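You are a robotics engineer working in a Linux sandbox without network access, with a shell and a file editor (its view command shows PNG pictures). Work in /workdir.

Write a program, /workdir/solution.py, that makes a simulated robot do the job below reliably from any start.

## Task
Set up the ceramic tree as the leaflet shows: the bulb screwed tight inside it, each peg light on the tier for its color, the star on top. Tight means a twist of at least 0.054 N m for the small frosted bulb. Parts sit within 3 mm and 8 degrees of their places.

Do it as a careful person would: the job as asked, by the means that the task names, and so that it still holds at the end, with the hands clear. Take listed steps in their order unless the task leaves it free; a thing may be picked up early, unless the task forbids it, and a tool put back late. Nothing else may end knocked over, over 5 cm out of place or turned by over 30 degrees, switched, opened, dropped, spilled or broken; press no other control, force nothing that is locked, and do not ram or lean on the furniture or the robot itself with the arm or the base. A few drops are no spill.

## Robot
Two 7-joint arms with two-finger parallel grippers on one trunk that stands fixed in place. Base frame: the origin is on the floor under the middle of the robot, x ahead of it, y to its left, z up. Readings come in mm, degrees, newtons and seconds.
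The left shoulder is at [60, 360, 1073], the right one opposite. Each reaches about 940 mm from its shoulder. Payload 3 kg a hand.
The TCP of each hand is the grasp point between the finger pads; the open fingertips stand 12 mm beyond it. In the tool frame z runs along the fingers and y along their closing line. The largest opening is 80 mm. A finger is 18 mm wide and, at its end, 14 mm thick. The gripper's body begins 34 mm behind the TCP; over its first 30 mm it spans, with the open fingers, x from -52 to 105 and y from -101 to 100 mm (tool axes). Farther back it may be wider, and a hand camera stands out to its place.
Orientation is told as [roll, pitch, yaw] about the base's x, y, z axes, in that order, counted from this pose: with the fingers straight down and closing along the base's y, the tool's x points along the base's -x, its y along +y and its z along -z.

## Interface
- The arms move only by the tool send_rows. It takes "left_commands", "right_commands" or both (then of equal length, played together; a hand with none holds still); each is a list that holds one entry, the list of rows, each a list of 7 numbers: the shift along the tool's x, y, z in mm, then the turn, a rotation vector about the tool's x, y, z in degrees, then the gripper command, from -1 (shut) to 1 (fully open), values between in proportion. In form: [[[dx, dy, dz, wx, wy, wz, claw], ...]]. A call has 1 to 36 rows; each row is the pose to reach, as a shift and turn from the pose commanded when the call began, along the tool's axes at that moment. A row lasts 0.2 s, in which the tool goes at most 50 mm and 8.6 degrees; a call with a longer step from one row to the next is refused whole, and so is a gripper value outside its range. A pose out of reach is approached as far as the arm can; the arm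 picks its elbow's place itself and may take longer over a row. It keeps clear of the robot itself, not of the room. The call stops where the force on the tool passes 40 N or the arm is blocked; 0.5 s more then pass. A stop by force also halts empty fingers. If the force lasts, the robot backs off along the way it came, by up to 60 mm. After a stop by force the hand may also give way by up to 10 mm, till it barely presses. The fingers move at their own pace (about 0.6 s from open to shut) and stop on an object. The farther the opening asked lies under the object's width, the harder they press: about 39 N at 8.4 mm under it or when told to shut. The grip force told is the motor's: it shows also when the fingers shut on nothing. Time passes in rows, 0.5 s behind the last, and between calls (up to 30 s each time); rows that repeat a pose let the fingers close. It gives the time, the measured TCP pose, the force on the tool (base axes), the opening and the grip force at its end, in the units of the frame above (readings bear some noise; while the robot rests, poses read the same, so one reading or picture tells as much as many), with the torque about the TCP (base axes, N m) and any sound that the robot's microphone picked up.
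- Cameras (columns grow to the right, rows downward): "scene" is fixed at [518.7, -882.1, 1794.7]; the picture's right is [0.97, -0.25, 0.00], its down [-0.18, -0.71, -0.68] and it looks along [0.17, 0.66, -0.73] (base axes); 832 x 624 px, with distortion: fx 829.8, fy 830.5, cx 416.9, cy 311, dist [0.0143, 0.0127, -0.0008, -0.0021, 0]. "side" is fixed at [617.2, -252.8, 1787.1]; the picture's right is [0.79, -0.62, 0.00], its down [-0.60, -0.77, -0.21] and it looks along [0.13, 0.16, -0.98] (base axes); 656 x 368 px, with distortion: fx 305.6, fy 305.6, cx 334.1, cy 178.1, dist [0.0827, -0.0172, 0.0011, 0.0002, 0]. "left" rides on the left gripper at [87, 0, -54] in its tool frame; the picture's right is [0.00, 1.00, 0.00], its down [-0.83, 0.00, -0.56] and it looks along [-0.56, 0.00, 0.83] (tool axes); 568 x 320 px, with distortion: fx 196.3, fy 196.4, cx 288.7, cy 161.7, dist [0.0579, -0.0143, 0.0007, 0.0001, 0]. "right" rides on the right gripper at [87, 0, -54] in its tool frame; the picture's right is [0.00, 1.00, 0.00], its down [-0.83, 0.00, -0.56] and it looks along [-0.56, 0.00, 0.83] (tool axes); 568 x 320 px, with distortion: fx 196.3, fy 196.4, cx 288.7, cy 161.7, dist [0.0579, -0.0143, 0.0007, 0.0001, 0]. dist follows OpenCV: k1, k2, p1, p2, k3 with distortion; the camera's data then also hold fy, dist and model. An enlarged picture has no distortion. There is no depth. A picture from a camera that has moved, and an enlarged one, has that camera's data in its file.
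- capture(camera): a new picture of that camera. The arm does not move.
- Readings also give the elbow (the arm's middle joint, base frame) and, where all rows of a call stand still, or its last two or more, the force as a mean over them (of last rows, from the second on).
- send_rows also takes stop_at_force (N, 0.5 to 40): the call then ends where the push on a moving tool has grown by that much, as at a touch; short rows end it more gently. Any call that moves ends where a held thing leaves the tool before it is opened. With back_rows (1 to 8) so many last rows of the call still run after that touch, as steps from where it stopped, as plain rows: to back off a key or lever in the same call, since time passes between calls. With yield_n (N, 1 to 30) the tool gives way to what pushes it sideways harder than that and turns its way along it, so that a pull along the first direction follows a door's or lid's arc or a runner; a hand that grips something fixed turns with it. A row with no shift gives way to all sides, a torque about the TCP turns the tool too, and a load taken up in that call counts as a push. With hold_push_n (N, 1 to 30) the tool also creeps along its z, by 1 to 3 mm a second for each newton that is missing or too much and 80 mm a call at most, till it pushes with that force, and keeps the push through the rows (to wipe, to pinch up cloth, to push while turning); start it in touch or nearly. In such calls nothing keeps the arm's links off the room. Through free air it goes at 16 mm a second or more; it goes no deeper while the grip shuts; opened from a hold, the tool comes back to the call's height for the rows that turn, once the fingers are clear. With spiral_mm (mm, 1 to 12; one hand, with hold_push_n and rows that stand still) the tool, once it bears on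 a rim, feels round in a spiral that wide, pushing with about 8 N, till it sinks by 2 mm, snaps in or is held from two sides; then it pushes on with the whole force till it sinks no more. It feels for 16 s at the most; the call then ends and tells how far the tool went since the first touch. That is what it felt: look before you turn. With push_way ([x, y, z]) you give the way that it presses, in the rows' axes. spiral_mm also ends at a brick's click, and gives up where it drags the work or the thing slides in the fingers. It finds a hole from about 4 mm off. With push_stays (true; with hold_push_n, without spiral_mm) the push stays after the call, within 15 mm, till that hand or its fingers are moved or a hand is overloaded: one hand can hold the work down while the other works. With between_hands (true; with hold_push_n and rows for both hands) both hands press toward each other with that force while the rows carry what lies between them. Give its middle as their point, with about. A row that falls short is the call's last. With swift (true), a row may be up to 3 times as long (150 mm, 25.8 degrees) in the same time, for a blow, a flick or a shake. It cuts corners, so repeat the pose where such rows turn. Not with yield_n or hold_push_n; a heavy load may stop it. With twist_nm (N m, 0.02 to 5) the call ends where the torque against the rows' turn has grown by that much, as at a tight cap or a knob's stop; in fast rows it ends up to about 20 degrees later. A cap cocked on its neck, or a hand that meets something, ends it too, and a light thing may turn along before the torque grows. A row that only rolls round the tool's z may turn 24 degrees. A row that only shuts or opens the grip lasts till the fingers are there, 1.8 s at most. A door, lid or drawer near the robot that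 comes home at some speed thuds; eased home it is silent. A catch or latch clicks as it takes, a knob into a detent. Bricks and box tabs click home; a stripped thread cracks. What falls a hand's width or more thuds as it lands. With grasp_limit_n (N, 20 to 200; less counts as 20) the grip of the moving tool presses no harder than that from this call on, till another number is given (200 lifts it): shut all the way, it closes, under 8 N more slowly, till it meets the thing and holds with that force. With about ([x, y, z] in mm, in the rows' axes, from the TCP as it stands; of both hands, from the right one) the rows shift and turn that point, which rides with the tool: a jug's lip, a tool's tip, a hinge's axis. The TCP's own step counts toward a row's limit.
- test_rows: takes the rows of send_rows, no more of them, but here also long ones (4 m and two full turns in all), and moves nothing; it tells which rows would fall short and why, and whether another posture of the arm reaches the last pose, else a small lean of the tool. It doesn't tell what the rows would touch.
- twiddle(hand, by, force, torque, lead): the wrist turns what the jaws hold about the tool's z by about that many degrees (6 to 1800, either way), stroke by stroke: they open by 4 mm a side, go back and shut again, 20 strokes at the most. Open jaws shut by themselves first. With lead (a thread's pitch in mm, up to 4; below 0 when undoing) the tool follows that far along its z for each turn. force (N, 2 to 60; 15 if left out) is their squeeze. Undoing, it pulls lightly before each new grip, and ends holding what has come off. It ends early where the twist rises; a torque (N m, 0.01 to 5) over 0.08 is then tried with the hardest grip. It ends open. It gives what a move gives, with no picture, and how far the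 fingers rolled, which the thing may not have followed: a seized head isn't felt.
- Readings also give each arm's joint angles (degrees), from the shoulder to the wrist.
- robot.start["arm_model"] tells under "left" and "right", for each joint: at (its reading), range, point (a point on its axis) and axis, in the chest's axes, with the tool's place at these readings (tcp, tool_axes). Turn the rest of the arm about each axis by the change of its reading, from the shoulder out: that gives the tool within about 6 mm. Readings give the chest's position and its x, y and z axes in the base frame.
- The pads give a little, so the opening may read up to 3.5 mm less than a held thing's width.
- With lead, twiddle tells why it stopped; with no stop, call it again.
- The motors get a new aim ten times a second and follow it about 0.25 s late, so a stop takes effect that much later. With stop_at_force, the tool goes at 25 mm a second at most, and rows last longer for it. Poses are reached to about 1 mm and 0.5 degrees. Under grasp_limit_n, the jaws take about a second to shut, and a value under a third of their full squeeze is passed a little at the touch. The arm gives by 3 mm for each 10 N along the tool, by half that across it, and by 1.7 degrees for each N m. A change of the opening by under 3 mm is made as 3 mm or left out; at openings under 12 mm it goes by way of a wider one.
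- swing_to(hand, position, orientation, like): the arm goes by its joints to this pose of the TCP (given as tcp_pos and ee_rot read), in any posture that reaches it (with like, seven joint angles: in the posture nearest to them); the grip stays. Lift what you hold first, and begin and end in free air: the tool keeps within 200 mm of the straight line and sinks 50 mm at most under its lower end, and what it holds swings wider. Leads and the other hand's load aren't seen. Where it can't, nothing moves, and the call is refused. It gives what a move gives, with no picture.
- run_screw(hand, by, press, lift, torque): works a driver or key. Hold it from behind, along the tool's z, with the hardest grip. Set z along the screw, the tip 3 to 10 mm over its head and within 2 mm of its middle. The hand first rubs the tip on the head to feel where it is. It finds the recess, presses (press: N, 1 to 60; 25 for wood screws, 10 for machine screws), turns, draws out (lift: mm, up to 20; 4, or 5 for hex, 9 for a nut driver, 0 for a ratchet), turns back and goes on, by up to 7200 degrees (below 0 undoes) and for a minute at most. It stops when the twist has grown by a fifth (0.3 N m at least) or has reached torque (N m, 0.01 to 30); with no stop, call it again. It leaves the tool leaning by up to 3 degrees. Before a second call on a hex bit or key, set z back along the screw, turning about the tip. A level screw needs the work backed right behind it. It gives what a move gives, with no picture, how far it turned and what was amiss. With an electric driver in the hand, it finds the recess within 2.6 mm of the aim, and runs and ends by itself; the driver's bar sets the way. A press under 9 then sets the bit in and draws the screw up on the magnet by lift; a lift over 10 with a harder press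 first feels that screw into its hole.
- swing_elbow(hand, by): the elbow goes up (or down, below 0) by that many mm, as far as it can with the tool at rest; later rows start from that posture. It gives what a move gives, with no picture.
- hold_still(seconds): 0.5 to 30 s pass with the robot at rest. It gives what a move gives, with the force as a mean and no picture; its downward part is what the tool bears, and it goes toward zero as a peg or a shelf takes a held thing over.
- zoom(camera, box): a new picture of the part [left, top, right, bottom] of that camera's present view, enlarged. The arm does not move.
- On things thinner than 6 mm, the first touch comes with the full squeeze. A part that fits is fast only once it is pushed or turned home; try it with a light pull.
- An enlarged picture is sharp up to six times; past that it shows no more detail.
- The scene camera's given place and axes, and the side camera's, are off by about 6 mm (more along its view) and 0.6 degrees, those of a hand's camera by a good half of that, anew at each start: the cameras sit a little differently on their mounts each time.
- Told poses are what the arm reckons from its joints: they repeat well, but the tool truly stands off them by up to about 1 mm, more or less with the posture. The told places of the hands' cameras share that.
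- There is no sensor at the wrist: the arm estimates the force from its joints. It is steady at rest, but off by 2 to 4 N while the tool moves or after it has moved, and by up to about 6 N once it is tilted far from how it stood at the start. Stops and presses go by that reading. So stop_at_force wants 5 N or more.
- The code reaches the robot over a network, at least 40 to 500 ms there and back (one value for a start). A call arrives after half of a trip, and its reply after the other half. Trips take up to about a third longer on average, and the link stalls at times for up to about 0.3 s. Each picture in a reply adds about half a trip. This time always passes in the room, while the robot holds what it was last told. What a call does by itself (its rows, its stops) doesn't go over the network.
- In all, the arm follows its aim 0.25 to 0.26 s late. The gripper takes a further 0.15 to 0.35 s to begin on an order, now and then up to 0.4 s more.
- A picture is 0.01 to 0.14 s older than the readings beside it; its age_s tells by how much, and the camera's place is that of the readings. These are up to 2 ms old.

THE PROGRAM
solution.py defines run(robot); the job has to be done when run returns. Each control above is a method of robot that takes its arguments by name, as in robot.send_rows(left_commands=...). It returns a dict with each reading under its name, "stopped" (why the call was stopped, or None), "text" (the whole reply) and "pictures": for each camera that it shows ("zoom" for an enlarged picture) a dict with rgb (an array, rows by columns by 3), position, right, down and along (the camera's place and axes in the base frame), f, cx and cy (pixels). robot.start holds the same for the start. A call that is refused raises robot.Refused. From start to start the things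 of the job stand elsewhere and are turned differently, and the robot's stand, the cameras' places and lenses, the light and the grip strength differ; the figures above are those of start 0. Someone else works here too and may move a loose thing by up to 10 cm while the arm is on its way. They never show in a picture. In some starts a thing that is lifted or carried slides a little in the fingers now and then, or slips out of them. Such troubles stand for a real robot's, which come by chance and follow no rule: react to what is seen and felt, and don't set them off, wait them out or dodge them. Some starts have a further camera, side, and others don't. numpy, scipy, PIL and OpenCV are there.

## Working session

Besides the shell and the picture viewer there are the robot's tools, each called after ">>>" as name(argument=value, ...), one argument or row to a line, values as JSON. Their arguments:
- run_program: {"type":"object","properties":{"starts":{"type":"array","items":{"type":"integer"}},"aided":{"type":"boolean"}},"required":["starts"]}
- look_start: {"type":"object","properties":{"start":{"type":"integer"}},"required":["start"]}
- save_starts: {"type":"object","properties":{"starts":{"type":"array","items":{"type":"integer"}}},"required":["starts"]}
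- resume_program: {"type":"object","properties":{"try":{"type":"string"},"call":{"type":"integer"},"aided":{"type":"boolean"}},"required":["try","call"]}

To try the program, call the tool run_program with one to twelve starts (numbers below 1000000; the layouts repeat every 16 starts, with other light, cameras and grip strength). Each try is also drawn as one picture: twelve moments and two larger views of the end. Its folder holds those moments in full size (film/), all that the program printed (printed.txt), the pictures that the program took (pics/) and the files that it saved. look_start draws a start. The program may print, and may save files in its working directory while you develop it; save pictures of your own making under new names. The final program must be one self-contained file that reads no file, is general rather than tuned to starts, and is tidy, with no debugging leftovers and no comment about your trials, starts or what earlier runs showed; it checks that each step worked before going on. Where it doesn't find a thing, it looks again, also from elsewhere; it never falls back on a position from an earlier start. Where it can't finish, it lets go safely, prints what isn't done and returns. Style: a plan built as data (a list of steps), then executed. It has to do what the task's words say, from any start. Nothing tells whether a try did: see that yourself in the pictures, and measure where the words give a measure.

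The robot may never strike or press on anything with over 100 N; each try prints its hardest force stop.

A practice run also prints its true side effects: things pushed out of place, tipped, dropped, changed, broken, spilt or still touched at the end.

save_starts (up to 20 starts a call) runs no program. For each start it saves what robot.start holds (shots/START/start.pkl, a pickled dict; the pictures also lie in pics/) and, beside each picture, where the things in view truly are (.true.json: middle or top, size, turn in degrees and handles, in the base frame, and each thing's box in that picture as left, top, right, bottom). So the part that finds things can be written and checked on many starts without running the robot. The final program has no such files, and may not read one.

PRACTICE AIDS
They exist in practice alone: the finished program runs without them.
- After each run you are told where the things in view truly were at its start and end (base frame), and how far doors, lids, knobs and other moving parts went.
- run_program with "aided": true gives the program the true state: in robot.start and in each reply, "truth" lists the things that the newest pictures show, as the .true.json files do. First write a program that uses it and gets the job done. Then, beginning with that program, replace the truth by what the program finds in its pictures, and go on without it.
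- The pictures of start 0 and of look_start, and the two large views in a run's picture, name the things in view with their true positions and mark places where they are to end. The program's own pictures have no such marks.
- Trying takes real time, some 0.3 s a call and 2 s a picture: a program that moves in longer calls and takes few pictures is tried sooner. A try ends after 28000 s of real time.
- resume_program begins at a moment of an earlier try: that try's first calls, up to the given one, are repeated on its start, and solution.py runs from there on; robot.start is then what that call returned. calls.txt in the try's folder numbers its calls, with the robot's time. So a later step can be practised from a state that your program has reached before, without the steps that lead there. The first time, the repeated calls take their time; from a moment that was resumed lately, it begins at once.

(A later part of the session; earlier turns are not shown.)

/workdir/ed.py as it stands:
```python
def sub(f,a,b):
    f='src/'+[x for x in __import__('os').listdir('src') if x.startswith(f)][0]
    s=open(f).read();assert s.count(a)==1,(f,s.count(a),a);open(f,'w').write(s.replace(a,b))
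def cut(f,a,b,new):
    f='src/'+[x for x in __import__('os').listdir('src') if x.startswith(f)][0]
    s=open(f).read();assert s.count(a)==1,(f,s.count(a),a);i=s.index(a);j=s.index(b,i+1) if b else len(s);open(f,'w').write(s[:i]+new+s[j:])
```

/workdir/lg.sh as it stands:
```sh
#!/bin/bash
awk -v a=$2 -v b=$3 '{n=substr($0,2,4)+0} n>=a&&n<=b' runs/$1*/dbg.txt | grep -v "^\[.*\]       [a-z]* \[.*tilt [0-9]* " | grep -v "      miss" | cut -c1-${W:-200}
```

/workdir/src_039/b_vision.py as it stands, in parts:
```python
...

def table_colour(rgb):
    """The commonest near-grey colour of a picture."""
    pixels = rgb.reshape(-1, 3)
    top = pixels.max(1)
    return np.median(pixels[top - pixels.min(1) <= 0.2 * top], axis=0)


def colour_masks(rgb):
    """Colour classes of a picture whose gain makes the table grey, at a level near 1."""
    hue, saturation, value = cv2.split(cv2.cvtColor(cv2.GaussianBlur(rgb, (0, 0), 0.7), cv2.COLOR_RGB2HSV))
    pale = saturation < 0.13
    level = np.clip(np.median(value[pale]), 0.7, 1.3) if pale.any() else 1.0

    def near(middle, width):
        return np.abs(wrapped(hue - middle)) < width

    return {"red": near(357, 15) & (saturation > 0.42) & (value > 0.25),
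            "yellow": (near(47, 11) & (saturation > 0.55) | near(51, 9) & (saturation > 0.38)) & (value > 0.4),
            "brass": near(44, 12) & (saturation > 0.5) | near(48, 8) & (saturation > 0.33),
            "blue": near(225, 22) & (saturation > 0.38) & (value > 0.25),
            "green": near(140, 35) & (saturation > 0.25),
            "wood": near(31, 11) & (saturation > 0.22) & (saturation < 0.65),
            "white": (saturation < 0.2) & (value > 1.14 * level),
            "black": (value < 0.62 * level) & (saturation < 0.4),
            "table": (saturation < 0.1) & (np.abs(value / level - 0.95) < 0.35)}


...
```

```bash
cd /workdir; cat > /tmp/x.py <<'EOF'
from ed import *
cut('b','def table_colour(rgb):','def colour_masks','''def table_colour(rgb):
    """The colour of the pixels that have the picture's commonest tint, whatever the camera's cast."""
    pixels = rgb[::6, ::6].reshape(-1, 3) + 1
    tints = np.log(pixels[:, ::2] / pixels[:, 1:2])
    return np.median(pixels[max(cKDTree(tints).query_ball_point(tints[::20], 0.06), key=len)], axis=0)


''')
EOF
PYTHONPATH=. python3 /tmp/x.py; W=210 ./lg.sh 039_start5017 80 89; grep -E "MOVE" runs/039_start5017/dbg.txt | head -12 | cut -c1-170; echo; W=210 ./lg.sh 039_start5011 78 88; echo; W=180 ./lg.sh 039_start5018 64 112 | grep -v "send_rows\|swing"
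```

```text
[  80  181.7]   fit locate bulb [78, 80] q 0.94 moved [ 0.8  0.7 -0.2] turn [0.  0.  0.1] ERR [0.3 0.8 0.5] tilt 90.0/90
[  80  181.7]    GAUGE bulb 750.6
[  81  188.1]      send_rows l [ 490.6  450.  1102.8] [-0.1 -0.2  0.1] w 32.0 F [ 0.9 -1.1 -0.9] Tz -0.1 J [ 48 -34 -52 134 -28  71  11] E [  16  504 1363]   
[  82  190.5]      swing_to l [ 489.8  450.  1103. ] [-0.1  0.  -0.2] w 32.0 F [-0.7 -0.8  0.6] Tz 0.03 J [ -2 -20  -9 135  -3  65  -9] E [  25  372 1398] {'hand': 'left', 'position': [489.9, 449.9, 1103.0], 'o
[  83  190.5] MOVE right red park lying [ 758.6 -202.5  764.4] [-0.   0.  78.8] -> [ 760.5 -477.8  764.3] [-0.   1.7 75. ] cost 2.20 skew 0 w 11.6
[  84  194.9]      send_rows r [ 759.  -203.9  843.6] [ 0.2  0.2 78.8] w 23.2 F [-1.  -3.6 -1.9] Tz 0.03 J [  7  46   7  85  -7  50 -63] E [ 340 -315 1235]   
[  85  194.9]   fit locate red [85] q 0.88 moved [-0.2  0.   0. ] turn [-0.   0.   0.8] ERR [0.1 0.  0.6] tilt 88.3/87
[  86  197.3]      send_rows r [ 762.1 -202.3  800.6] [-0.4 -0.2 79.3] w 23.2 F [-0.3 -2.  16.4] Tz -0.07 J [  7  50   7  83  -7  46 -63] E [ 352 -314 1211]   
[  87  197.3]   fit locate red [85, 87] q 0.61 moved [0.4 0.2 0. ] turn [ 0.  -0.   0.1] ERR [0.5 0.2 0.6] tilt 88.3/87
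[  87  197.3]   fit locate red [85, 87] q 0.65 moved [ 0.6  1.  -1. ] turn [ 1.5 -0.4 -0. ] ERR [ 0.7  1.  -0.4] tilt 86.8/87
[  88  203.1]   WORLD red peg light [ 746. -202.  769.] -> [ 736. -193.  756.] tcp dist 54
[  88  203.1]   WORLD red peg light [ 758. -204.  756.] -> [ 764. -205.  756.] tcp dist 40
[  88  203.1]      send_rows r [ 771.2 -202.   795.3] [-1.1 -0.7 79.2] w 23.2 F [-0.1 -1.2 -1.2] Tz -0.14 J [  7  52   7  81  -7  46 -63] E [ 356 -314 1203]  stopped in row 22 (right hand): the force on the too
[  88  203.1] TROUBLE run:2340 | bring_stand:2185 | free:2197 | <genexpr>:2197 | <genexpr>:2197 | park:2104 | transfer:2080 | pick:2425 | reach_for:1961 | move:2431 | move:1044 the right arm was held up
[  89  204.7]      send_rows r [ 771.6 -201.8  797.4] [-1.3 -0.8 79.3] w 23.2 F [ 0.5 -1.7 -0.9] Tz -0.15 J [  7  52   7  82  -8  46 -63] E [ 356 -314 1204]   
[  48  106.1] MOVE right yellow park up [685.3 -59.9 777.7] [  0. -26. 105.] -> [ 706.  -163.5  777.7] [  0. -26. 150.] cost 0.25 skew 0.0 w 11.6
[  64  145.9] MOVE left bulb park lying [688.6 345.4 765.1] [  0.    0.  -18.1] -> [599.9 420.  765.1] [  0.   -0.1 -15. ] cost 1.91 skew 0 w 22
[  83  190.5] MOVE right red park lying [ 758.6 -202.5  764.4] [-0.   0.  78.8] -> [ 760.5 -477.8  764.3] [-0.   1.7 75. ] cost 2.20 skew 0 w 11.6
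[ 120  275.3] MOVE right red park lying [ 735.4 -192.6  764.5] [  0.    0.  -22.9] -> [ 740.1 -479.6  764.5] [  0.   0. -30.] cost 3.21 skew 0.0 w 39
[ 137  318.4] MOVE right red park lying [ 763.6 -203.1  764.5] [ 0.   0.  74.8] -> [ 621.  -458.9  764.5] [-0. -3. 45.] cost 3.27 skew 0 w 11.6
[ 154  358.3] MOVE right blue park up [757.  -23.8 777.3] [ -0. -20.  45.] -> [ 753.8 -183.5  777.3] [  0. -20.  30.] cost 0.33 skew 0.0 w 11.6
[ 168  386.8] MOVE right stand park up [867.4 -86.2 800.6] [  0. -30.  27.] -> [629.9 -10.  800.6] [  0. -30.  75.] cost 0.56 skew 0.0 w 22
[ 184  417.2] MOVE left bulb seat lying [601.1 420.8 766.4] [ -0.  45. -15.] -> [628.8  -5.2 823.1] [  0.  -45.  -74.3] cost 1.39 skew 0.0 w 22
[ 207  457.6] MOVE left bulb park up [630.7 -11.2 827.1] [  0.   0. -15.] -> [630.7 -11.2 827.1] [  0.   0. -15.] cost 0.12 skew 0.0 w 22
[ 232  589.2] MOVE left tree seat up [781.  162.3 956.3] [  0.3  -0.1 -65.8] -> [635.   -7.2 979.5] [  0.    0.  -77.6] cost 0.01 skew 0.0 w 18
[ 249  625.2] MOVE right red seat up [ 609.  -207.5  776.8] [  0. -26.  75.] -> [636.2 -92.8 837.7] [ -0.1 -25.8  83.6] cost 0.29 skew 0.0 w 11.6
[ 269  655.6] MOVE right red seat up [ 718.7 -319.4  787.7] [  0. -20.   0.] -> [554.5 -33.1 838. ] [  0.2 -20.   18.4] cost 1.15 skew 0.0 w 11.6

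[  78  246.1]      send_rows r [ 706.4 -227.7  830.3] [  0.   37.  105.6] w 33.3 F [-0.7 -1.3  1.6] Tz 0.09 J [ 20  41   0  97 -46  55 -54] E [ 314 -270 1257]   
[  79  246.1]   fit locate bulb [79] q 0.99 moved [-0.3 -0.1  0. ] turn [-0.  0.  0.] ERR [0.6 1.  0.1] tilt 89.9/90
[  80  249.0]      send_rows r [ 714.4 -258.6  786.5] [  0.   37.  105.6] w 33.3 F [-1.4  0.   0.9] Tz 0.09 J [ 18  46  -2  96 -49  51 -53] E [ 332 -276 1234]   
[  81  249.0]   fit locate bulb [79, 81] q 0.96 moved [0.1 0.1 0. ] turn [-0.  -0.  -0.1] ERR [0.6 1.1 0.1] tilt 89.9/90
[  82  255.2]      send_rows r [ 718.2 -273.2  769.5] [  0.8  36.6 106.2] w 33.3 F [-0.8  0.3  8.6] Tz 0.02 J [ 17  48  -3  95 -49  49 -54] E [ 339 -281 1223]   
[  83  256.6]      send_rows r [ 719.1 -273.5  769. ] [  0.9  36.4 105.9] w 33.3 F [-1.1 -1.1 13.8] Tz 0.05 J [ 16  48  -2  94 -48  49 -54] E [ 340 -281 1221]   
[  84  259.2]      send_rows r [ 719.1 -273.3  769.4] [  0.7  36.6 105.8] w 21.1 F [-0.9 -1.4 14. ] Tz 0.04 J [ 17  48  -3  94 -49  49 -54] E [ 340 -281 1222] {'grasp_limit_n': 20}  
[  85  261.9]   WORLD red peg light [ 645. -256.  769.] -> [ 651. -296.  756.] tcp dist 90
[  85  261.9]      send_rows r [ 718.  -273.6  812. ] [ -0.1  37.  105. ] w 21.1 F [ 0.5 -0.5 -0.2] Tz -0.26 J [ 17  43  -2  97 -48  51 -55] E [ 325 -284 1249]   
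[  86  267.0]      send_rows r [712.4  69.4 894. ] [ -0.1 -53.7 106.1] w 21.1 F [ 1.  -1.  -1.6] Tz 0.25 J [ -7  66  49  72  13  50 -97] E [ 376 -334 1150]   
[  87  267.0]   fit check_load bulb [87] q 0.73 moved [ 1.5 -0.8  0. ] turn [ 0.3  1.5 -0.2] ERR [ 0.8 -0.5  0.5] tilt 1.6/0

[  64  145.2]   fit locate bulb [62, 64] q 0.88 moved [-0.1 -0.1  0. ] turn [ 0. -0.  0.] ERR [ 1.8 -0.5  1.2] tilt 98.2/98
[  71  168.6]   WORLD small frosted bulb [599. 477. 761.] -> [594. 477. 761.] tcp dist 8
[  72  170.9]   WORLD small frosted bulb [594. 477. 761.] -> [584. 477. 761.] tcp dist 62
[  76  180.1]   fit locate bulb [74, 76] q 0.04 moved [ 2.4 -6.5 -2.6] turn [ 0.6 -0.   0.6] ERR [18.5 -8.  -1.5] tilt 89.4/90
[  76  180.1] TROUBLE run:2340 | examine:1937 | locate:1879 the bulb part is not where it was
[  92  212.4] IDENTIFY False 15 table 751.15605216319 4s
[  92  212.4]       boards [(array([772.4, 341.1]), 21, array([145.4, 109.4])), (array([ 738.6, -114.6]), 177, array([109.5,  84.9]))]
[ 106  247.2] IDENTIFY False 15 table 751.15605216319 8s
[ 106  247.2]       boards [(array([771.4, 341.8]), 21, array([145.4, 109.4])), (array([ 739.2, -114.5]), 177, array([109.5,  84.9]))]
[ 112  269.5]   fit sits_well bulb [110, 112] q 0.09 moved [-1.4 -0.1 -8.3] turn [-5.1  4.1  0. ] ERR [ 256.2 -390.9   50.3] tilt 6.5/90
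[ 112  269.5]   fit locate bulb [110, 112] q 0.06 moved [-0.8 -1.3  3.7] turn [0. 0. 0.] ERR [ 257.1 -391.7   62.4] tilt 0.0/90
[ 112  269.5] TROUBLE run:2340 | examine:1937 | locate:1879 the bulb part is not where it was
```

```bash
cd /workdir && ls && wc -l src/* && ls runs | tail -20
```

```text
base.py
bench.py
d2.py
dbg.py
dump.py
ed.py
exp.py
exp_head.py
g1.py
g2.py
g3.py
g4.py
g5.py
g6.py
ik.py
lay.py
lg.sh
m2.py
m3.py
m4.py
mc.py
mc2.py
mc3.py
mc4.py
mc5.py
mc6.py
mk.sh
mkscenes.py
mock.py
mock2.py
mont.py
off.py
p1.py
p2.py
p3.py
p4.py
p5.py
p6.py
pics
pv.py
res.py
rs.sh
runs
rv.py
shots
solution.py
src
src_018
src_020b
src_023
src_024
src_030
src_032
src_036
src_037
src_039
st.py
start0
stress.py
syn.py
syp.py
t1.py
t10.py
t11.py
t12.py
t13.py
t2.py
t20.py
t21.py
t22.py
t23.py
t24.py
t25.py
t26.py
t27.py
t28.py
t29.py
t3.py
t30.py
t31.py
t32.py
t33.py
t34.py
t35.py
t36.py
t37.py
t4.py
t40.py
t41.py
t42.py
t43.py
t44.py
t45.py
t46.py
t47.py
t48.py
t49.py
t5.py
t50.py
t51.py
t52.py
t53.py
t54.py
t55.py
t56.py
t57.py
t58.py
t59.py
t6.py
t60.py
t61.py
t62.py
t63.py
t64.py
t65.py
t66.py
t67.py
t68.py
t69.py
t7.py
t70.py
t71.py
t72.py
t73.py
t74.py
t75.py
t75b.py
t76.py
t77.py
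t78.py
t79.py
t8.py
t9.py
tmp
tr.sh
uv.py
v0.py
x1.py
x2.py
   290 src/a_geometry.py
   317 src/b_vision.py
   270 src/c_search.py
   215 src/d_arms.py
   241 src/e_plan.py
   416 src/f_scene.py
   602 src/g_job.py
  2351 total
037_start5003
037_start5004
037_start5005
037_start5006
037_start5007
037_start5008
037_start5009
037_start5010
037_start5011
038_start5011
039_start5011
039_start5012
039_start5013
039_start5014
039_start5015
039_start5016
039_start5017
039_start5018
039_start5023
039_start5024
```

```bash
cd /workdir && cat src/g_job.py
```

```text
# ------------------------------------------------------------------------------------------------ the job

# Where the left hand takes its overviews, as (x, y, z, pitch, yaw) from under its shoulder; the right one mirrors them.
# Each further round is gone through only if the rounds before it did not show all parts.
OVERVIEWS = [
    [(540, -30, 27, 0, 0), (540, -250, 27, 0, 0), (670, -160, 7, 12, 0)],
    [(640, 80, 27, 0, -50), (660, -300, 17, -12, -35), (480, -140, 27, 8, 0)],
]
PATIENCE = 70       # how many acts may pass with no part gained; one that ends in trouble counts as five
TROUBLES = (Trouble, ValueError, IndexError, cv2.error)     # the last three come of pictures that show nothing usable


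class Job:
    def __init__(self, robot):
        self.hands = [Hand(robot, name) for name in ("left", "right")]
        self.scene = Scene(self.hands)
        self.site = self.tree_origin = None
        self.calibrated = self.surveyed = self.tight = self.inspected = False

    # .......................................................................................... getting about

    def travel(self, hand, tool):
        load = load_balls(hand.load.kind, hand.grasp) if hand.load else None
        if self.scene.ground is None:
            stops = [tool]
        else:
            stops = self.scene.space(hand.load).route(hand, hand.grip, hand.tool, tool, load)
        if stops is None:
            raise Trouble("there is no free way")
        hand.way_out = []
        hand.move(*stops, speed=HANDLING[hand.load.kind].speed if hand.load else 45)

    def go_home(self, hand):
        if not hand.at_home():
            self.travel(hand, hand.home)
            hand.ease_posture()

    def make_way_for(self, hand):
        for other in self.hands:
            if other is not hand:
                self.go_home(other)

    # .......................................................................................... seeing

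    def calibrate(self):
        """Raises both hands over everything and finds how their cameras sit."""
        for hand in self.hands:
            hand.opening = 50
            hand.move(shifted(hand.tool, max(hand.home[2, 3] - hand.tool[2, 3], 0) * UP), hand.home)
            hand.ease_posture()
        for hand in self.hands:
            for tool in self.overviews(hand, OVERVIEWS[0] + OVERVIEWS[1]):
                hand.move(tool)
                if hand.calibrate():
                    break
            self.go_home(hand)
        self.calibrated = True

    @staticmethod
    def overviews(hand, places):
        return [tool_frame(hand.shoulder + [x, y * hand.side, z], (0, pitch, yaw * hand.side))
                for x, y, z, pitch, yaw in places]

    def survey(self):
        """Finds all parts anew, and looks from more places while one is missing; a bulb may not show on the stand."""
        views = []
        for places in OVERVIEWS:
            for hand in self.hands:
                self.make_way_for(hand)
                for tool in self.overviews(hand, places):
                    self.travel(hand, tool)
                    views.append(hand.zoom(WIDE_WINDOW))
            if self.identify(views):
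                break
        if self.scene.ground is None:
            raise Trouble("the stand and the tree are not in sight")
        if not any(part.kind == "bulb" for part in self.scene.parts):
            self.scene.parts.append(Part("bulb", self.scene.seats("bulb")[1][0]))
        self.surveyed = True

    def identify(self, views):
        """Brings the scene up to date with the overviews, and tells whether they show all parts."""
        scene = self.scene
        heights = np.arange(600, 900, 3) if scene.ground is None else scene.ground.height + np.arange(-3, 13, 3)
        stand = search_stand(views, heights)
        if stand is None and scene.ground is None:
            return False
        table = stand.pose[2, 3] if scene.ground is None else scene.ground.height
        tree = search_tree(views, table + np.array([0, BOARD_LOW, TREE_SEAT]), [stand] if stand else [])
        if tree is None:
            return False
        self.renew(stand, tree, table)
        for kind, count in COUNTS.items():
            missing = count - sum(part.kind == kind for part in scene.parts)
            scene.parts += search(kind, missing, views, scene.parts, table, (-6, 230 if scene.ground else 28))
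        if scene.ground is None:
            lows = [part.lowest() for part in scene.parts if abs(part.lowest() - table) < 7]
            scene.ground = Ground(views, scene.parts, (table + np.median(lows)) / 2)
        scene.ground.update(views, scene.parts)
        scene.level(scene.ground.height)
        return len(scene.parts) == 2 + sum(COUNTS.values())

    def renew(self, stand, tree, table):
        """Takes over new poses of the stand and the tree, with all that is set into them, and forgets the rest."""
        scene = self.scene
        scene.parts = [part for part in scene.parts if part.base or part.kind not in COUNTS] or [stand, tree]
        old_stand, old_tree = scene.one("stand"), scene.one("tree")
        if scene.riders(old_tree) and abs(wrapped(yaw_of(tree.pose) - yaw_of(old_tree.pose))) > 90:
            tree.pose = tree.pose @ frame(yaw=180)
        old_tree.base = old_stand if abs(tree.pose[2, 3] - table - TREE_SEAT) < 4.5 else None
        if old_tree.base:
            offset = (place_of(tree.pose) - place_of(old_stand.pose)) * [1, 1, 0]
            scene.set_pose(old_stand, shifted(old_stand.pose, offset))
        elif stand:
            scene.set_pose(old_stand, stand.pose)
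        scene.set_pose(old_tree, tree.pose)

    def locate(self, part, views, reach, play=2.0):
        """Corrects a part's pose from close views, and searches round it if they don't show it there."""
        parts, table = self.scene.parts, self.scene.ground.height
        pose, agreed = fit_resting(views, part, parts, table, play, reach)
        if agreed < 0.65 and (part.base is None or part.kind in BIG_PARTS):
            found = search_near(views, part, parts, table)
            other, more = fit_resting(views, part, parts, table, 2.0, 3.0, found) if found else (pose, 0)
            if more > max(agreed + 0.15, 0.78 * (part.kind in BIG_PARTS)):
                pose, agreed = other, more
        if agreed < 0.5:
            raise Trouble(f"the {part.kind} part is not where it was")
        self.scene.set_pose(part, pose)

    def check_load(self, hand, view):
        """Corrects how the held part lies in the fingers, if the picture tells that clearly."""
        part = Part(hand.load.kind, view.tool @ hand.grasp)
        pose, agreed = fit_part([view], part, held_guesses(part, view.tool), self.scene.riders(hand.load), held=True)
        if agreed > 0.5:
            hand.grasp = inv(view.tool) @ pose

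    @staticmethod
    def look_at(hand, part, margin):
        pose = hand.tool @ hand.grasp if part is hand.load else part.pose
        return hand.look(carry(pose, part.shape.balls[:, :3]), margin)

    @staticmethod
    def look_at_seat(hand, seat):
        """A picture of the held part and of what lies round its seat."""
        held = Part(hand.load.kind, hand.tool @ hand.grasp)
        return hand.look(np.vstack([carry(seat, ring(*HANDLING[held.kind].sight, 6)), *held.hulls()]), 6)

    def look_down_on(self, hand, seat):
        """A wide picture of what lies round a seat; a low camera, which sees the rims edge on, is swung up for it."""
        start, load = hand.tool, load_balls(hand.load.kind, hand.grasp)
        lack = elevation(axis_of(start @ hand.mount)) + 30
        tools = np.array([start @ frame(pitch=lack * share) for share in (0.33, 0.67, 1)])
        costs = self.scene.space(hand.load).cost(hand, hand.grip, tools, [(0, 0)], load)
        free = tools[np.maximum.accumulate(costs) < 2]
        swings = lack > 10 and len(free) and hand.can_follow(free)
        if swings:
            hand.move(free[-1], speed=20)
        view = hand.look(carry(seat, ring(*HANDLING[hand.load.kind].sight, 6)), 30)
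        if swings:
            hand.move(start, speed=20)
        return view

    def look_round(self, part):
        """Close views of a small part from two sides."""
        views = []
        for hand, tool in self.scene.vantages(part):
            self.make_way_for(hand)
            self.travel(hand, tool)
            views.append(self.look_at(hand, part, 20))
        return views

    def unexamined(self):
        return [part for part in self.scene.loose(*COUNTS)
                if not part.examined and (not part.upright or self.scene.seat_near(part) is not None)]

    def examine(self):
        """Finds out just how a loose part lies, or whether it is in its seat after all."""
        scene, part = self.scene, self.unexamined()[0]
        views, seat = self.look_round(part), scene.seat_near(part)
        with scene.supposing([] if seat is None else [(part, seat)]):
            seated = seat is not None and (not views or self.sits_well(views, part))
        if seated:
            part.pose, part.base = seat, scene.seats(part.kind)[0]
        elif views:
            self.locate(part, views, 5.0, 3.0)
            scene.gauge(part)
            part.pose = shifted(part.pose, max(scene.ground.height - part.lowest(), 0) * UP)
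        part.examined = True

    def peek(self, hand, part, tools):
        """Corrects a part's pose from the first of these tool poses at which there is room."""
        costs = self.scene.space().cost(hand, hand.grip, np.array(tools), [(0, 0)])
        self.travel(hand, tools[np.argmax(costs < costs.min() + 0.3)])
        self.locate(part, [self.look_at(hand, part, 8)], 5.0)

    # .......................................................................................... handling

    def reach_for(self, move):
        """Brings the open fingers round a part, looking twice on the way; gives up if the part is not as planned."""
        hand, part, planned, views = move.hand, move.part, move.take, []
        mark = part.base if part.kind == "bulb" and part.base else part
        hand.grip, hand.opening = move.grip, move.grip.opening
        self.travel(hand, backed(planned, LOOKS[0]))
        for back, reach, speed in ((LOOKS[1], 5.0, 25), (0, 2.5, 8 if part.upright else 2)):
            views.append(self.look_at(hand, mark, 8))
            self.locate(mark, views, reach)
            if max(apart(move.take, planned)) > 8:
                return False
            hand.move(backed(move.take, back), speed=speed, exact=not back)
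        return True

    def pick(self, move):
        """Shuts the fingers on the part that they stand round, and lifts it."""
        hand, part, grip = move.hand, move.part, move.grip
        hand.set_fingers(0, grasp_limit_n=HANDLING[part.kind].force)
        if not grip.width - 3.5 < hand.width < grip.width + 3 + abs(grip.skew) / 8:
            raise Trouble(f"the fingers missed the {part.kind} part")
        if part.upright:
            self.scene.gauge(part)
        hand.load, hand.source = part, (hand.tool, part.pose, lift_of(move))
        hand.grasp = inv(hand.tool) @ part.pose if grip.direct else inv(move.spin @ grip.tool)
        hand.move(backed(hand.tool, rise=lift_of(move)), speed=10)
        part.past += (part.middle,)
        if part.base is not move.base:
            part.base = None

    def bring_over(self, hand, goal, hover):
        """Carries the held part to where its goal is in sight."""
        self.travel(hand, first_aim(goal @ inv(hand.grasp), hand.load.kind, hover))

    def hold_over(self, hand, goal, height, speed, lead_in=False, exact=False):
        """Brings the held part to this height above its goal."""
        over = backed(goal @ inv(hand.grasp), rise=height)
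        if self.scene.space(hand.load).arm_gaps(hand, hand.grip, over[None])[0] < -3:
            raise Trouble(f"there is no room to set the {hand.load.kind} part down as it is held")
        way = [backed(over, *stop) for stop in LEAD_IN[::2] if lead_in and hand.load.kind not in BIG_PARTS]
        hand.move(*way[:1], over, speed=speed, exact=exact)
        if lead_in:
            hand.way_out = [over, *way]

    def set_down(self, hand, goal, hover):
        """Sets the held part on the table, or the tree on its stand."""
        self.bring_over(hand, goal, hover)
        if hand.load.kind in BIG_PARTS:
            self.check_load(hand, self.look_at(hand, hand.load, 8))
        if hand.load.kind == "stand":
            goal = frame(place_of(goal), yaw=yaw_of(hand.tool @ hand.grasp))
        self.hold_over(hand, goal, hover, 20, lead_in=True, exact=True)
        self.hold_over(hand, goal, -0.3, 6 if hover > 20 else 3)
        if hand.miss(goal @ inv(hand.grasp)) > 4:
            raise Trouble(f"the {hand.load.kind} part did not go all the way down")
        self.let_go(hand, goal)

    def insert(self, hand, base, seat):
        """Aims the held part at its hole by sight, feels its way in, and lets it go; `seat` is in the base's frame."""
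        hover, probe, drop = HANDLING[hand.load.kind].heights
        for nudge in (0, -1.8, 1.8, -3.5, 3.5):
            self.bring_over(hand, base.pose @ seat, hover)
            self.check_load(hand, self.look_at(hand, hand.load, 8))
            overview = self.look_down_on(hand, base.pose @ seat)
            self.locate(base, [overview], 4.0, 1.5)
            self.hold_over(hand, base.pose @ seat, hover, 20, lead_in=True)
            view = self.look_at_seat(hand, base.pose @ seat)
            self.check_load(hand, view)
            self.locate(base, [overview, view], 2.5, 1.0)
            goal = shifted(base.pose @ seat, nudge * unit((place_of(hand.tool) - view.eye) * [1, 1, 0]))
            self.hold_over(hand, goal, hover, 10, exact=True)
            self.hold_over(hand, goal, probe, 3)
            if self.height_over(hand, base, seat) < probe + 2.7:
                self.hold_over(hand, goal, drop, 3)
                if hand.miss(goal @ inv(hand.grasp)) < drop + 3.8:
                    self.let_go(hand, base.pose @ seat)
                    return
            self.hold_over(hand, goal, hover, 5)
            hand.move(*hand.way_out, speed=20)
        raise Trouble(f"the {hand.load.kind} part does not go into its hole")

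    def height_over(self, hand, base, seat):
        """How far the held part is above its seat, though it may have slid, and a peg may have tipped the tree."""
        view = self.look_at_seat(hand, base.pose @ seat)
        held, base_pose = Part(hand.load.kind, view.tool @ hand.grasp), base.pose
        pose, _ = fit_part([view], held, held_guesses(held, view.tool)[:1], held=True, sunk=True)
        if held.kind in PEG_COLOURS:
            base_pose, _ = fit_part([view], base, [Guess(base.pose, (1.5, 1.5, 1.5, 3, 3, 1), 4.0)], self.scene.parts)
        return (inv(base_pose @ seat) @ pose)[2, 3]

    def let_go(self, hand, pose):
        self.scene.set_pose(hand.load, pose)
        hand.load.examined, hand.load, hand.way_out = False, None, []
< truncated lines 293-296 >
...well(self, views, part):
        """Whether the pictures show a part in its seat; the bulb may have been screwed in deeper."""
        lean = 0.6 if part.kind in BIG_PARTS else 3
        guesses = [Guess(shifted(part.pose, -sink * UP), (1, 1, 2, lean, lean, 2), 3.0)
                   for sink in ((0, 4, 8) if part.kind == "bulb" else (0,))]
        pose, agreed = fit_part(views, part, guesses, self.scene.parts, sunk=True)
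        shift = Part(part.kind, pose).middle - part.middle
        return agreed > 0.5 and norm(shift[:2]) < 5.5 and shift[2] < 3.2 and tilt_of(inv(part.pose) @ pose) < 9

    def confirm(self, part):
        """Takes a closer look at a part that does not seem to be in its seat."""
        views = [] if part.kind in BIG_PARTS else self.look_round(part)
        if not (views and self.sits_well(views, part)):
            part.base = None
            raise Trouble(f"the {part.kind} part is not in its seat")

    def choose(self, moves):
        """The first of the moves that has a free way and that the arm can follow."""
        for move in moves[:8]:
            self.make_way_for(move.hand)
            way = self.scene.way(move)
            if way and move.hand.can_follow(way):
                return move
        return None

    def transfer(self, moves):
        """Carries out the best of the moves, and tells whether there was one."""
        move = self.choose(moves)
        if move is None:
            return False
        hand, part = move.hand, move.part
        seat = inv(self.scene.footing(move.base)) @ move.goal @ inv(move.spin)
        if part.kind == "tree" and move.base and norm((part.middle - move.base.middle)[:2]) > 60:
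            self.peek(hand, move.base, [backed(move.give, rise=rise) for rise in range(-100, 61, 40)])
        with hand.minding(move.take):
            if not self.reach_for(move):
                return True
            self.pick(move)
        with hand.minding(move.give):
            self.place(move, seat)
        return True

    def place(self, move, seat):
        """Sets the held part down at a pose that is given in its footing's frame, and sees how it rests."""
        hand, part, base = move.hand, move.part, move.base
        goal = self.scene.footing(base) @ seat
        if base and part.kind != "tree":
            self.insert(hand, base, seat)
        else:
            self.set_down(hand, frame(place_of(part.pose), yaw=yaw_of(goal)) if part.base else goal, move.hover)
        part.base = base
        if part.upright:
            view = self.look_at(hand, part, 12 if base else 20)
            if base and not self.sits_well([view], part):
                self.confirm(part)
            if base is None or part.kind == "tree":
                self.locate(part, [view], 3.0)

    def park(self, part, avoid=(), limit=np.inf):
        return self.transfer([move for move in self.scene.parking_moves(part, self.site, avoid) if move.cost < limit])

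    def unblock(self, part, places, possible, limit=np.inf):
        """Parks a small part that keeps something from being possible, and tells whether it did."""
        if possible():
            return False
        small = [other for other in self.scene.loose("bulb", *PEG_COLOURS) if other is not part]
        small.sort(key=lambda other: min(norm(other.middle - place) for place in places))
        for count in range(1, min(len(small), 6) + 1):
            with self.scene.supposing(without=small[:count]):
                if not possible():
                    continue
            return any(self.park(other, places, limit) for other in reversed(small[:count]))
        return False

    def draw(self, moves):
        """Rolls or pulls a part along under the shut fingers, and tells whether there was a way to."""
        move = self.choose(moves)
        if move is None:
            return False
        hand, part, stroke = move.hand, move.part, place_of(move.give) - place_of(move.take)
        with hand.minding(move.take):
            if self.reach_for(move):
                poses = [shifted(hand.aim, share * stroke) for share in np.linspace(-0.25, 1, 16).clip(0)]
                hand.send(poses, hold_push_n=6, push_way=(-hand.aim[2, :3]).tolist())
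                part.examined = False
                self.scene.set_pose(part, shifted(part.pose, stroke if part.upright else stroke / 2))
                hand.move(backed(hand.tool, rise=8), backed(hand.tool, LOOKS[0]), speed=10)
                self.locate(part, [self.look_at(hand, part, 30)], 5.0, 3.0)
        return True

    def recover(self):
        """Puts down what is held, frees the hands and has the table surveyed again."""
        self.surveyed = self.inspected = False
        for hand in self.hands:
            if hand.load and hand.width > 3:
                with suppress(*TROUBLES):
                    self.put_back(hand)
            hand.load = None
            if not hand.at_home():
                with suppress(Trouble):
                    hand.set_fingers(max(hand.opening, hand.grip.opening))
                    if hand.tool[2, 3] < hand.home[2, 3] - 60:
                        hand.move(backed(hand.tool, 35), speed=15)

    def put_back(self, hand):
        """Sets the held part down gently at a free spot, or else where it came from."""
        places, (_, _, rise) = self.scene.resting_places(hand), hand.source
        with suppress(Trouble):
            hand.move(*hand.way_out or [hand.tool], speed=6)
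        for tool in places:
            with suppress(Trouble):
                if hand.miss(backed(tool, rise=rise)) > 25:
                    self.travel(hand, backed(tool, rise=rise))
                hand.move(backed(tool, rise=rise), speed=6)
                hand.feel_to(tool)
                return

    # .......................................................................................... the steps

    def at_site(self):
        stand = self.scene.one("stand")
        if self.scene.riders(stand):
            self.site = place_of(stand.pose).copy()
        return self.site is not None and norm((self.site - place_of(stand.pose))[:2]) < 15

    def mounted(self, kind):
        return sum(part.kind == kind and part.base is not None for part in self.scene.parts) == COUNTS.get(kind, 1)

    def bring_stand(self):
        """Clears a site within reach of both arms and sets the stand there."""
        scene, stand = self.scene, self.scene.one("stand")
        if self.site is None:
            self.site = scene.choose_site()
            return
        self.site[2] = scene.ground.height
        goals = frame(self.site) @ SPINS
        under = [part for part in scene.loose("bulb", *PEG_COLOURS)
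                 if cdist(part.balls()[:, :2], self.site[None, :2]).min() < 80]
        if under:
            self.clear(under)
        elif not (self.free(scene.stranded(self.site)) or self.transfer(scene.moves(stand, goals))
                  or self.draw(scene.pulling_moves())
                  or self.unblock(stand, [stand.middle, self.site],
                                  lambda: scene.moves(stand, goals) or scene.pulling_moves())):
            self.site = None
            raise Trouble("the stand can't be moved")

    def free(self, parts):
        """Parks one of these parts, or else one that is in their way, and tells whether it did; roomy ways go first."""
        def unblock(part, limit):
            return self.unblock(part, [part.middle], lambda: self.scene.can_hold(part, limit - 1), limit)

        return any(any(self.park(part, limit=limit) for part in parts) or any(unblock(part, limit) for part in parts)
                   for limit in (TIGHT + 1, np.inf))

    def clear(self, parts):
        """Gets one of these parts out of a tight place; if there is no other way, the tree is set aside for that."""
        if self.free(parts) or any(self.draw(self.scene.rolling_moves(part)) for part in parts):
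            return
        moves = self.scene.unmounting_moves(parts, self.site, self.tree_origin) if self.mounted("tree") else []
        if not self.transfer(moves):
            raise Trouble(f"the {parts[0].kind} part can't be picked up")
        self.free(parts)

    def mount(self, kind):
        """Sets one more part of this kind into its seat, or makes that possible; tight moves come last."""
        scene = self.scene
        base, _ = scene.seats(kind)
        parts = sorted(scene.loose(kind), key=lambda part: norm(part.middle - base.middle))
        if not parts:
            raise Trouble(f"no loose {kind} part is in sight")
        for tight in (False, True):
            if any(self.transfer(scene.seat_moves(part, tight)) for part in parts):
                return
            turned = scene.best_turn(parts, tight) if base.kind == "tree" else None
            if turned is not None and self.transfer(scene.moves(base, turned[None], base.base)):
                return
        if not any(self.unblock(part, [part.middle, base.middle], lambda: scene.seat_moves(part)) for part in parts):
            self.clear(parts)

    def mount_tree(self):
        self.tree_origin = place_of(self.scene.one("tree").pose)
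        if not self.free(self.scene.stranded(self.site)):
            self.mount("tree")

    def screw_bulb(self):
        """Runs the bulb in, then tightens it with a push that keeps the stand from turning along."""
        stand, bulb = self.scene.one("stand"), self.scene.one("bulb")
        moves = self.scene.screw_moves()
        if not moves:
            raise Trouble("there is no room to turn the bulb")
        hand = moves[0].hand
        self.make_way_for(hand)
        with hand.minding(moves[0].take):
            if not self.reach_for(moves[0]):
                return
            start, excess = moves[0].take, bulb.pose[2, 3] - stand.pose[2, 3] - BULB_HOME
            left = min(excess + 1.5, BULB_LOOSE - BULB_HOME) / BULB_LEAD * 360
            for _ in range(3):
                if left > 100:
                    reply = hand.act("twiddle", hand=hand.name, by=float(left), force=12, lead=BULB_LEAD)
                    left -= abs(reply["fingers rolled"])
                    hand.move(shifted(start, (place_of(hand.tool) - place_of(start)) * UP), exact=True)
            tight = any(self.tighten(hand, backed(start, -excess)) > 1.3 * BULB_TWIST for _ in range(6))
            self.scene.set_pose(bulb, stand.pose @ frame(BULB_HOME * UP))
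            hand.move(backed(hand.tool, LOOKS[0]), speed=25)
            self.locate(stand, [self.look_at(hand, stand, 15)], 4.0)
            if self.bulb_excess() > 3 or not tight:
                raise Trouble("the bulb is not tight yet")
        self.tight = True

    def bulb_excess(self):
        """How far the bulb stands out of the socket, as seen from the side."""
        stand, bulb = self.scene.one("stand"), self.scene.one("bulb")
        guesses = [Guess(shifted(bulb.pose, rise * UP), (1.5, 1.5, 2, 0, 0, 0), 3.0) for rise in (0, 4, 8)]
        pose, agreed = fit_part(self.look_round(bulb), bulb, guesses, self.scene.parts, sunk=True)
        if agreed < 0.4:
            bulb.base = None
            raise Trouble("the bulb is not in the socket")
        bulb.pose = frame([*place_of(stand.pose)[:2], pose[2, 3]])
        return pose[2, 3] - self.scene.ground.height - BULB_HOME

    @staticmethod
    def tighten(hand, start):
        """Turns the bulb on, at most till the lightly shut fingers slip, and gives the twist that they had on it."""
        hand.move(start, exact=True)
        hand.set_fingers(0, grasp_limit_n=22)
        hand.send([hand.aim @ frame(yaw=turn) for turn in range(5, 121, 5)], hold_push_n=7)
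        twist = hand.reading("ft_torque")[2]
        hand.set_fingers(SCREW_GRIP.opening)
        return twist - hand.reading("ft_torque")[2]

    def inspect(self):
        """Looks the finished tree over from both sides."""
        scene, views = self.scene, []
        tree = scene.one("tree")
        for hand in self.hands:
            self.make_way_for(hand)
            for x, y, yaw in ((-60, 0, 0), (0, 90, -70)):
                tool = tool_frame(place_of(tree.pose) + [x, y * hand.side, 320], (0, 0, yaw * hand.side))
                if np.isfinite(hand.strain(tool)):
                    self.travel(hand, tool)
                    views.append(hand.look(np.vstack(hulls_of([tree, *scene.riders(tree)])), 10))
        doubtful = []
        for view in views:
            self.locate(tree, [view], 5.0)
            doubtful.append({part for part in scene.riders(tree) if not self.sits_well([view], part)})
        for part in set.intersection(*doubtful) if doubtful else ():
            self.confirm(part)
        self.inspected = True

    def hands_clear(self):
        return all(hand.at_home() for hand in self.hands)

    def clear_hands(self):
        for hand in self.hands:
            self.go_home(hand)

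    def progress(self):
        return self.tight + sum(part.base is not None for part in self.scene.parts)


@dataclass
class Step:
    name: str
    done: callable
    act: callable
    asked: bool = True      # whether the task asks for it, or it only serves the other steps


def plan_for(job):
    """The steps in the leaflet's order.  An act does one piece of its step; the first step not done comes next."""
    def mounting(name, kind):
        return Step(name, lambda: job.mounted(kind), lambda: job.mount(kind))

    return [
        Step("calibrate the hand cameras", lambda: job.calibrated, job.calibrate, False),
        Step("find the parts", lambda: job.surveyed, job.survey, False),
        Step("look closely at the parts that lie", lambda: not job.unexamined(), job.examine, False),
        Step("set the stand within reach", job.at_site, job.bring_stand, False),
        mounting("set the bulb into the socket", "bulb"),
        Step("screw the bulb tight", lambda: job.tight, job.screw_bulb),
        Step("set the tree on the stand", lambda: job.mounted("tree"), job.mount_tree),
        *[mounting(f"set the {colour} pegs into their tier", colour) for colour in PEG_COLOURS],
        mounting("set the star on top", "star"),
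        Step("look the tree over", lambda: job.inspected, job.inspect),
        Step("take the hands away", job.hands_clear, job.clear_hands),
    ]


def run(robot):
    job = Job(robot)
    plan, progress, patience = plan_for(job), 0, PATIENCE
    while patience > 0 and (step := next((step for step in plan if not step.done()), None)):
        try:
            step.act()
            patience -= 1
        except TROUBLES as trouble:
            print(f"Could not {step.name}: {trouble}.")
            patience -= 5
            job.recover()
        if job.progress() > progress:
            progress, patience = job.progress(), PATIENCE
    with suppress(*TROUBLES):
        job.clear_hands()
    left = [step.name for step in plan if step.asked and not step.done()]
    print(f"Not done: {'; '.join(left)}." if left else "The tree is set up.")
```

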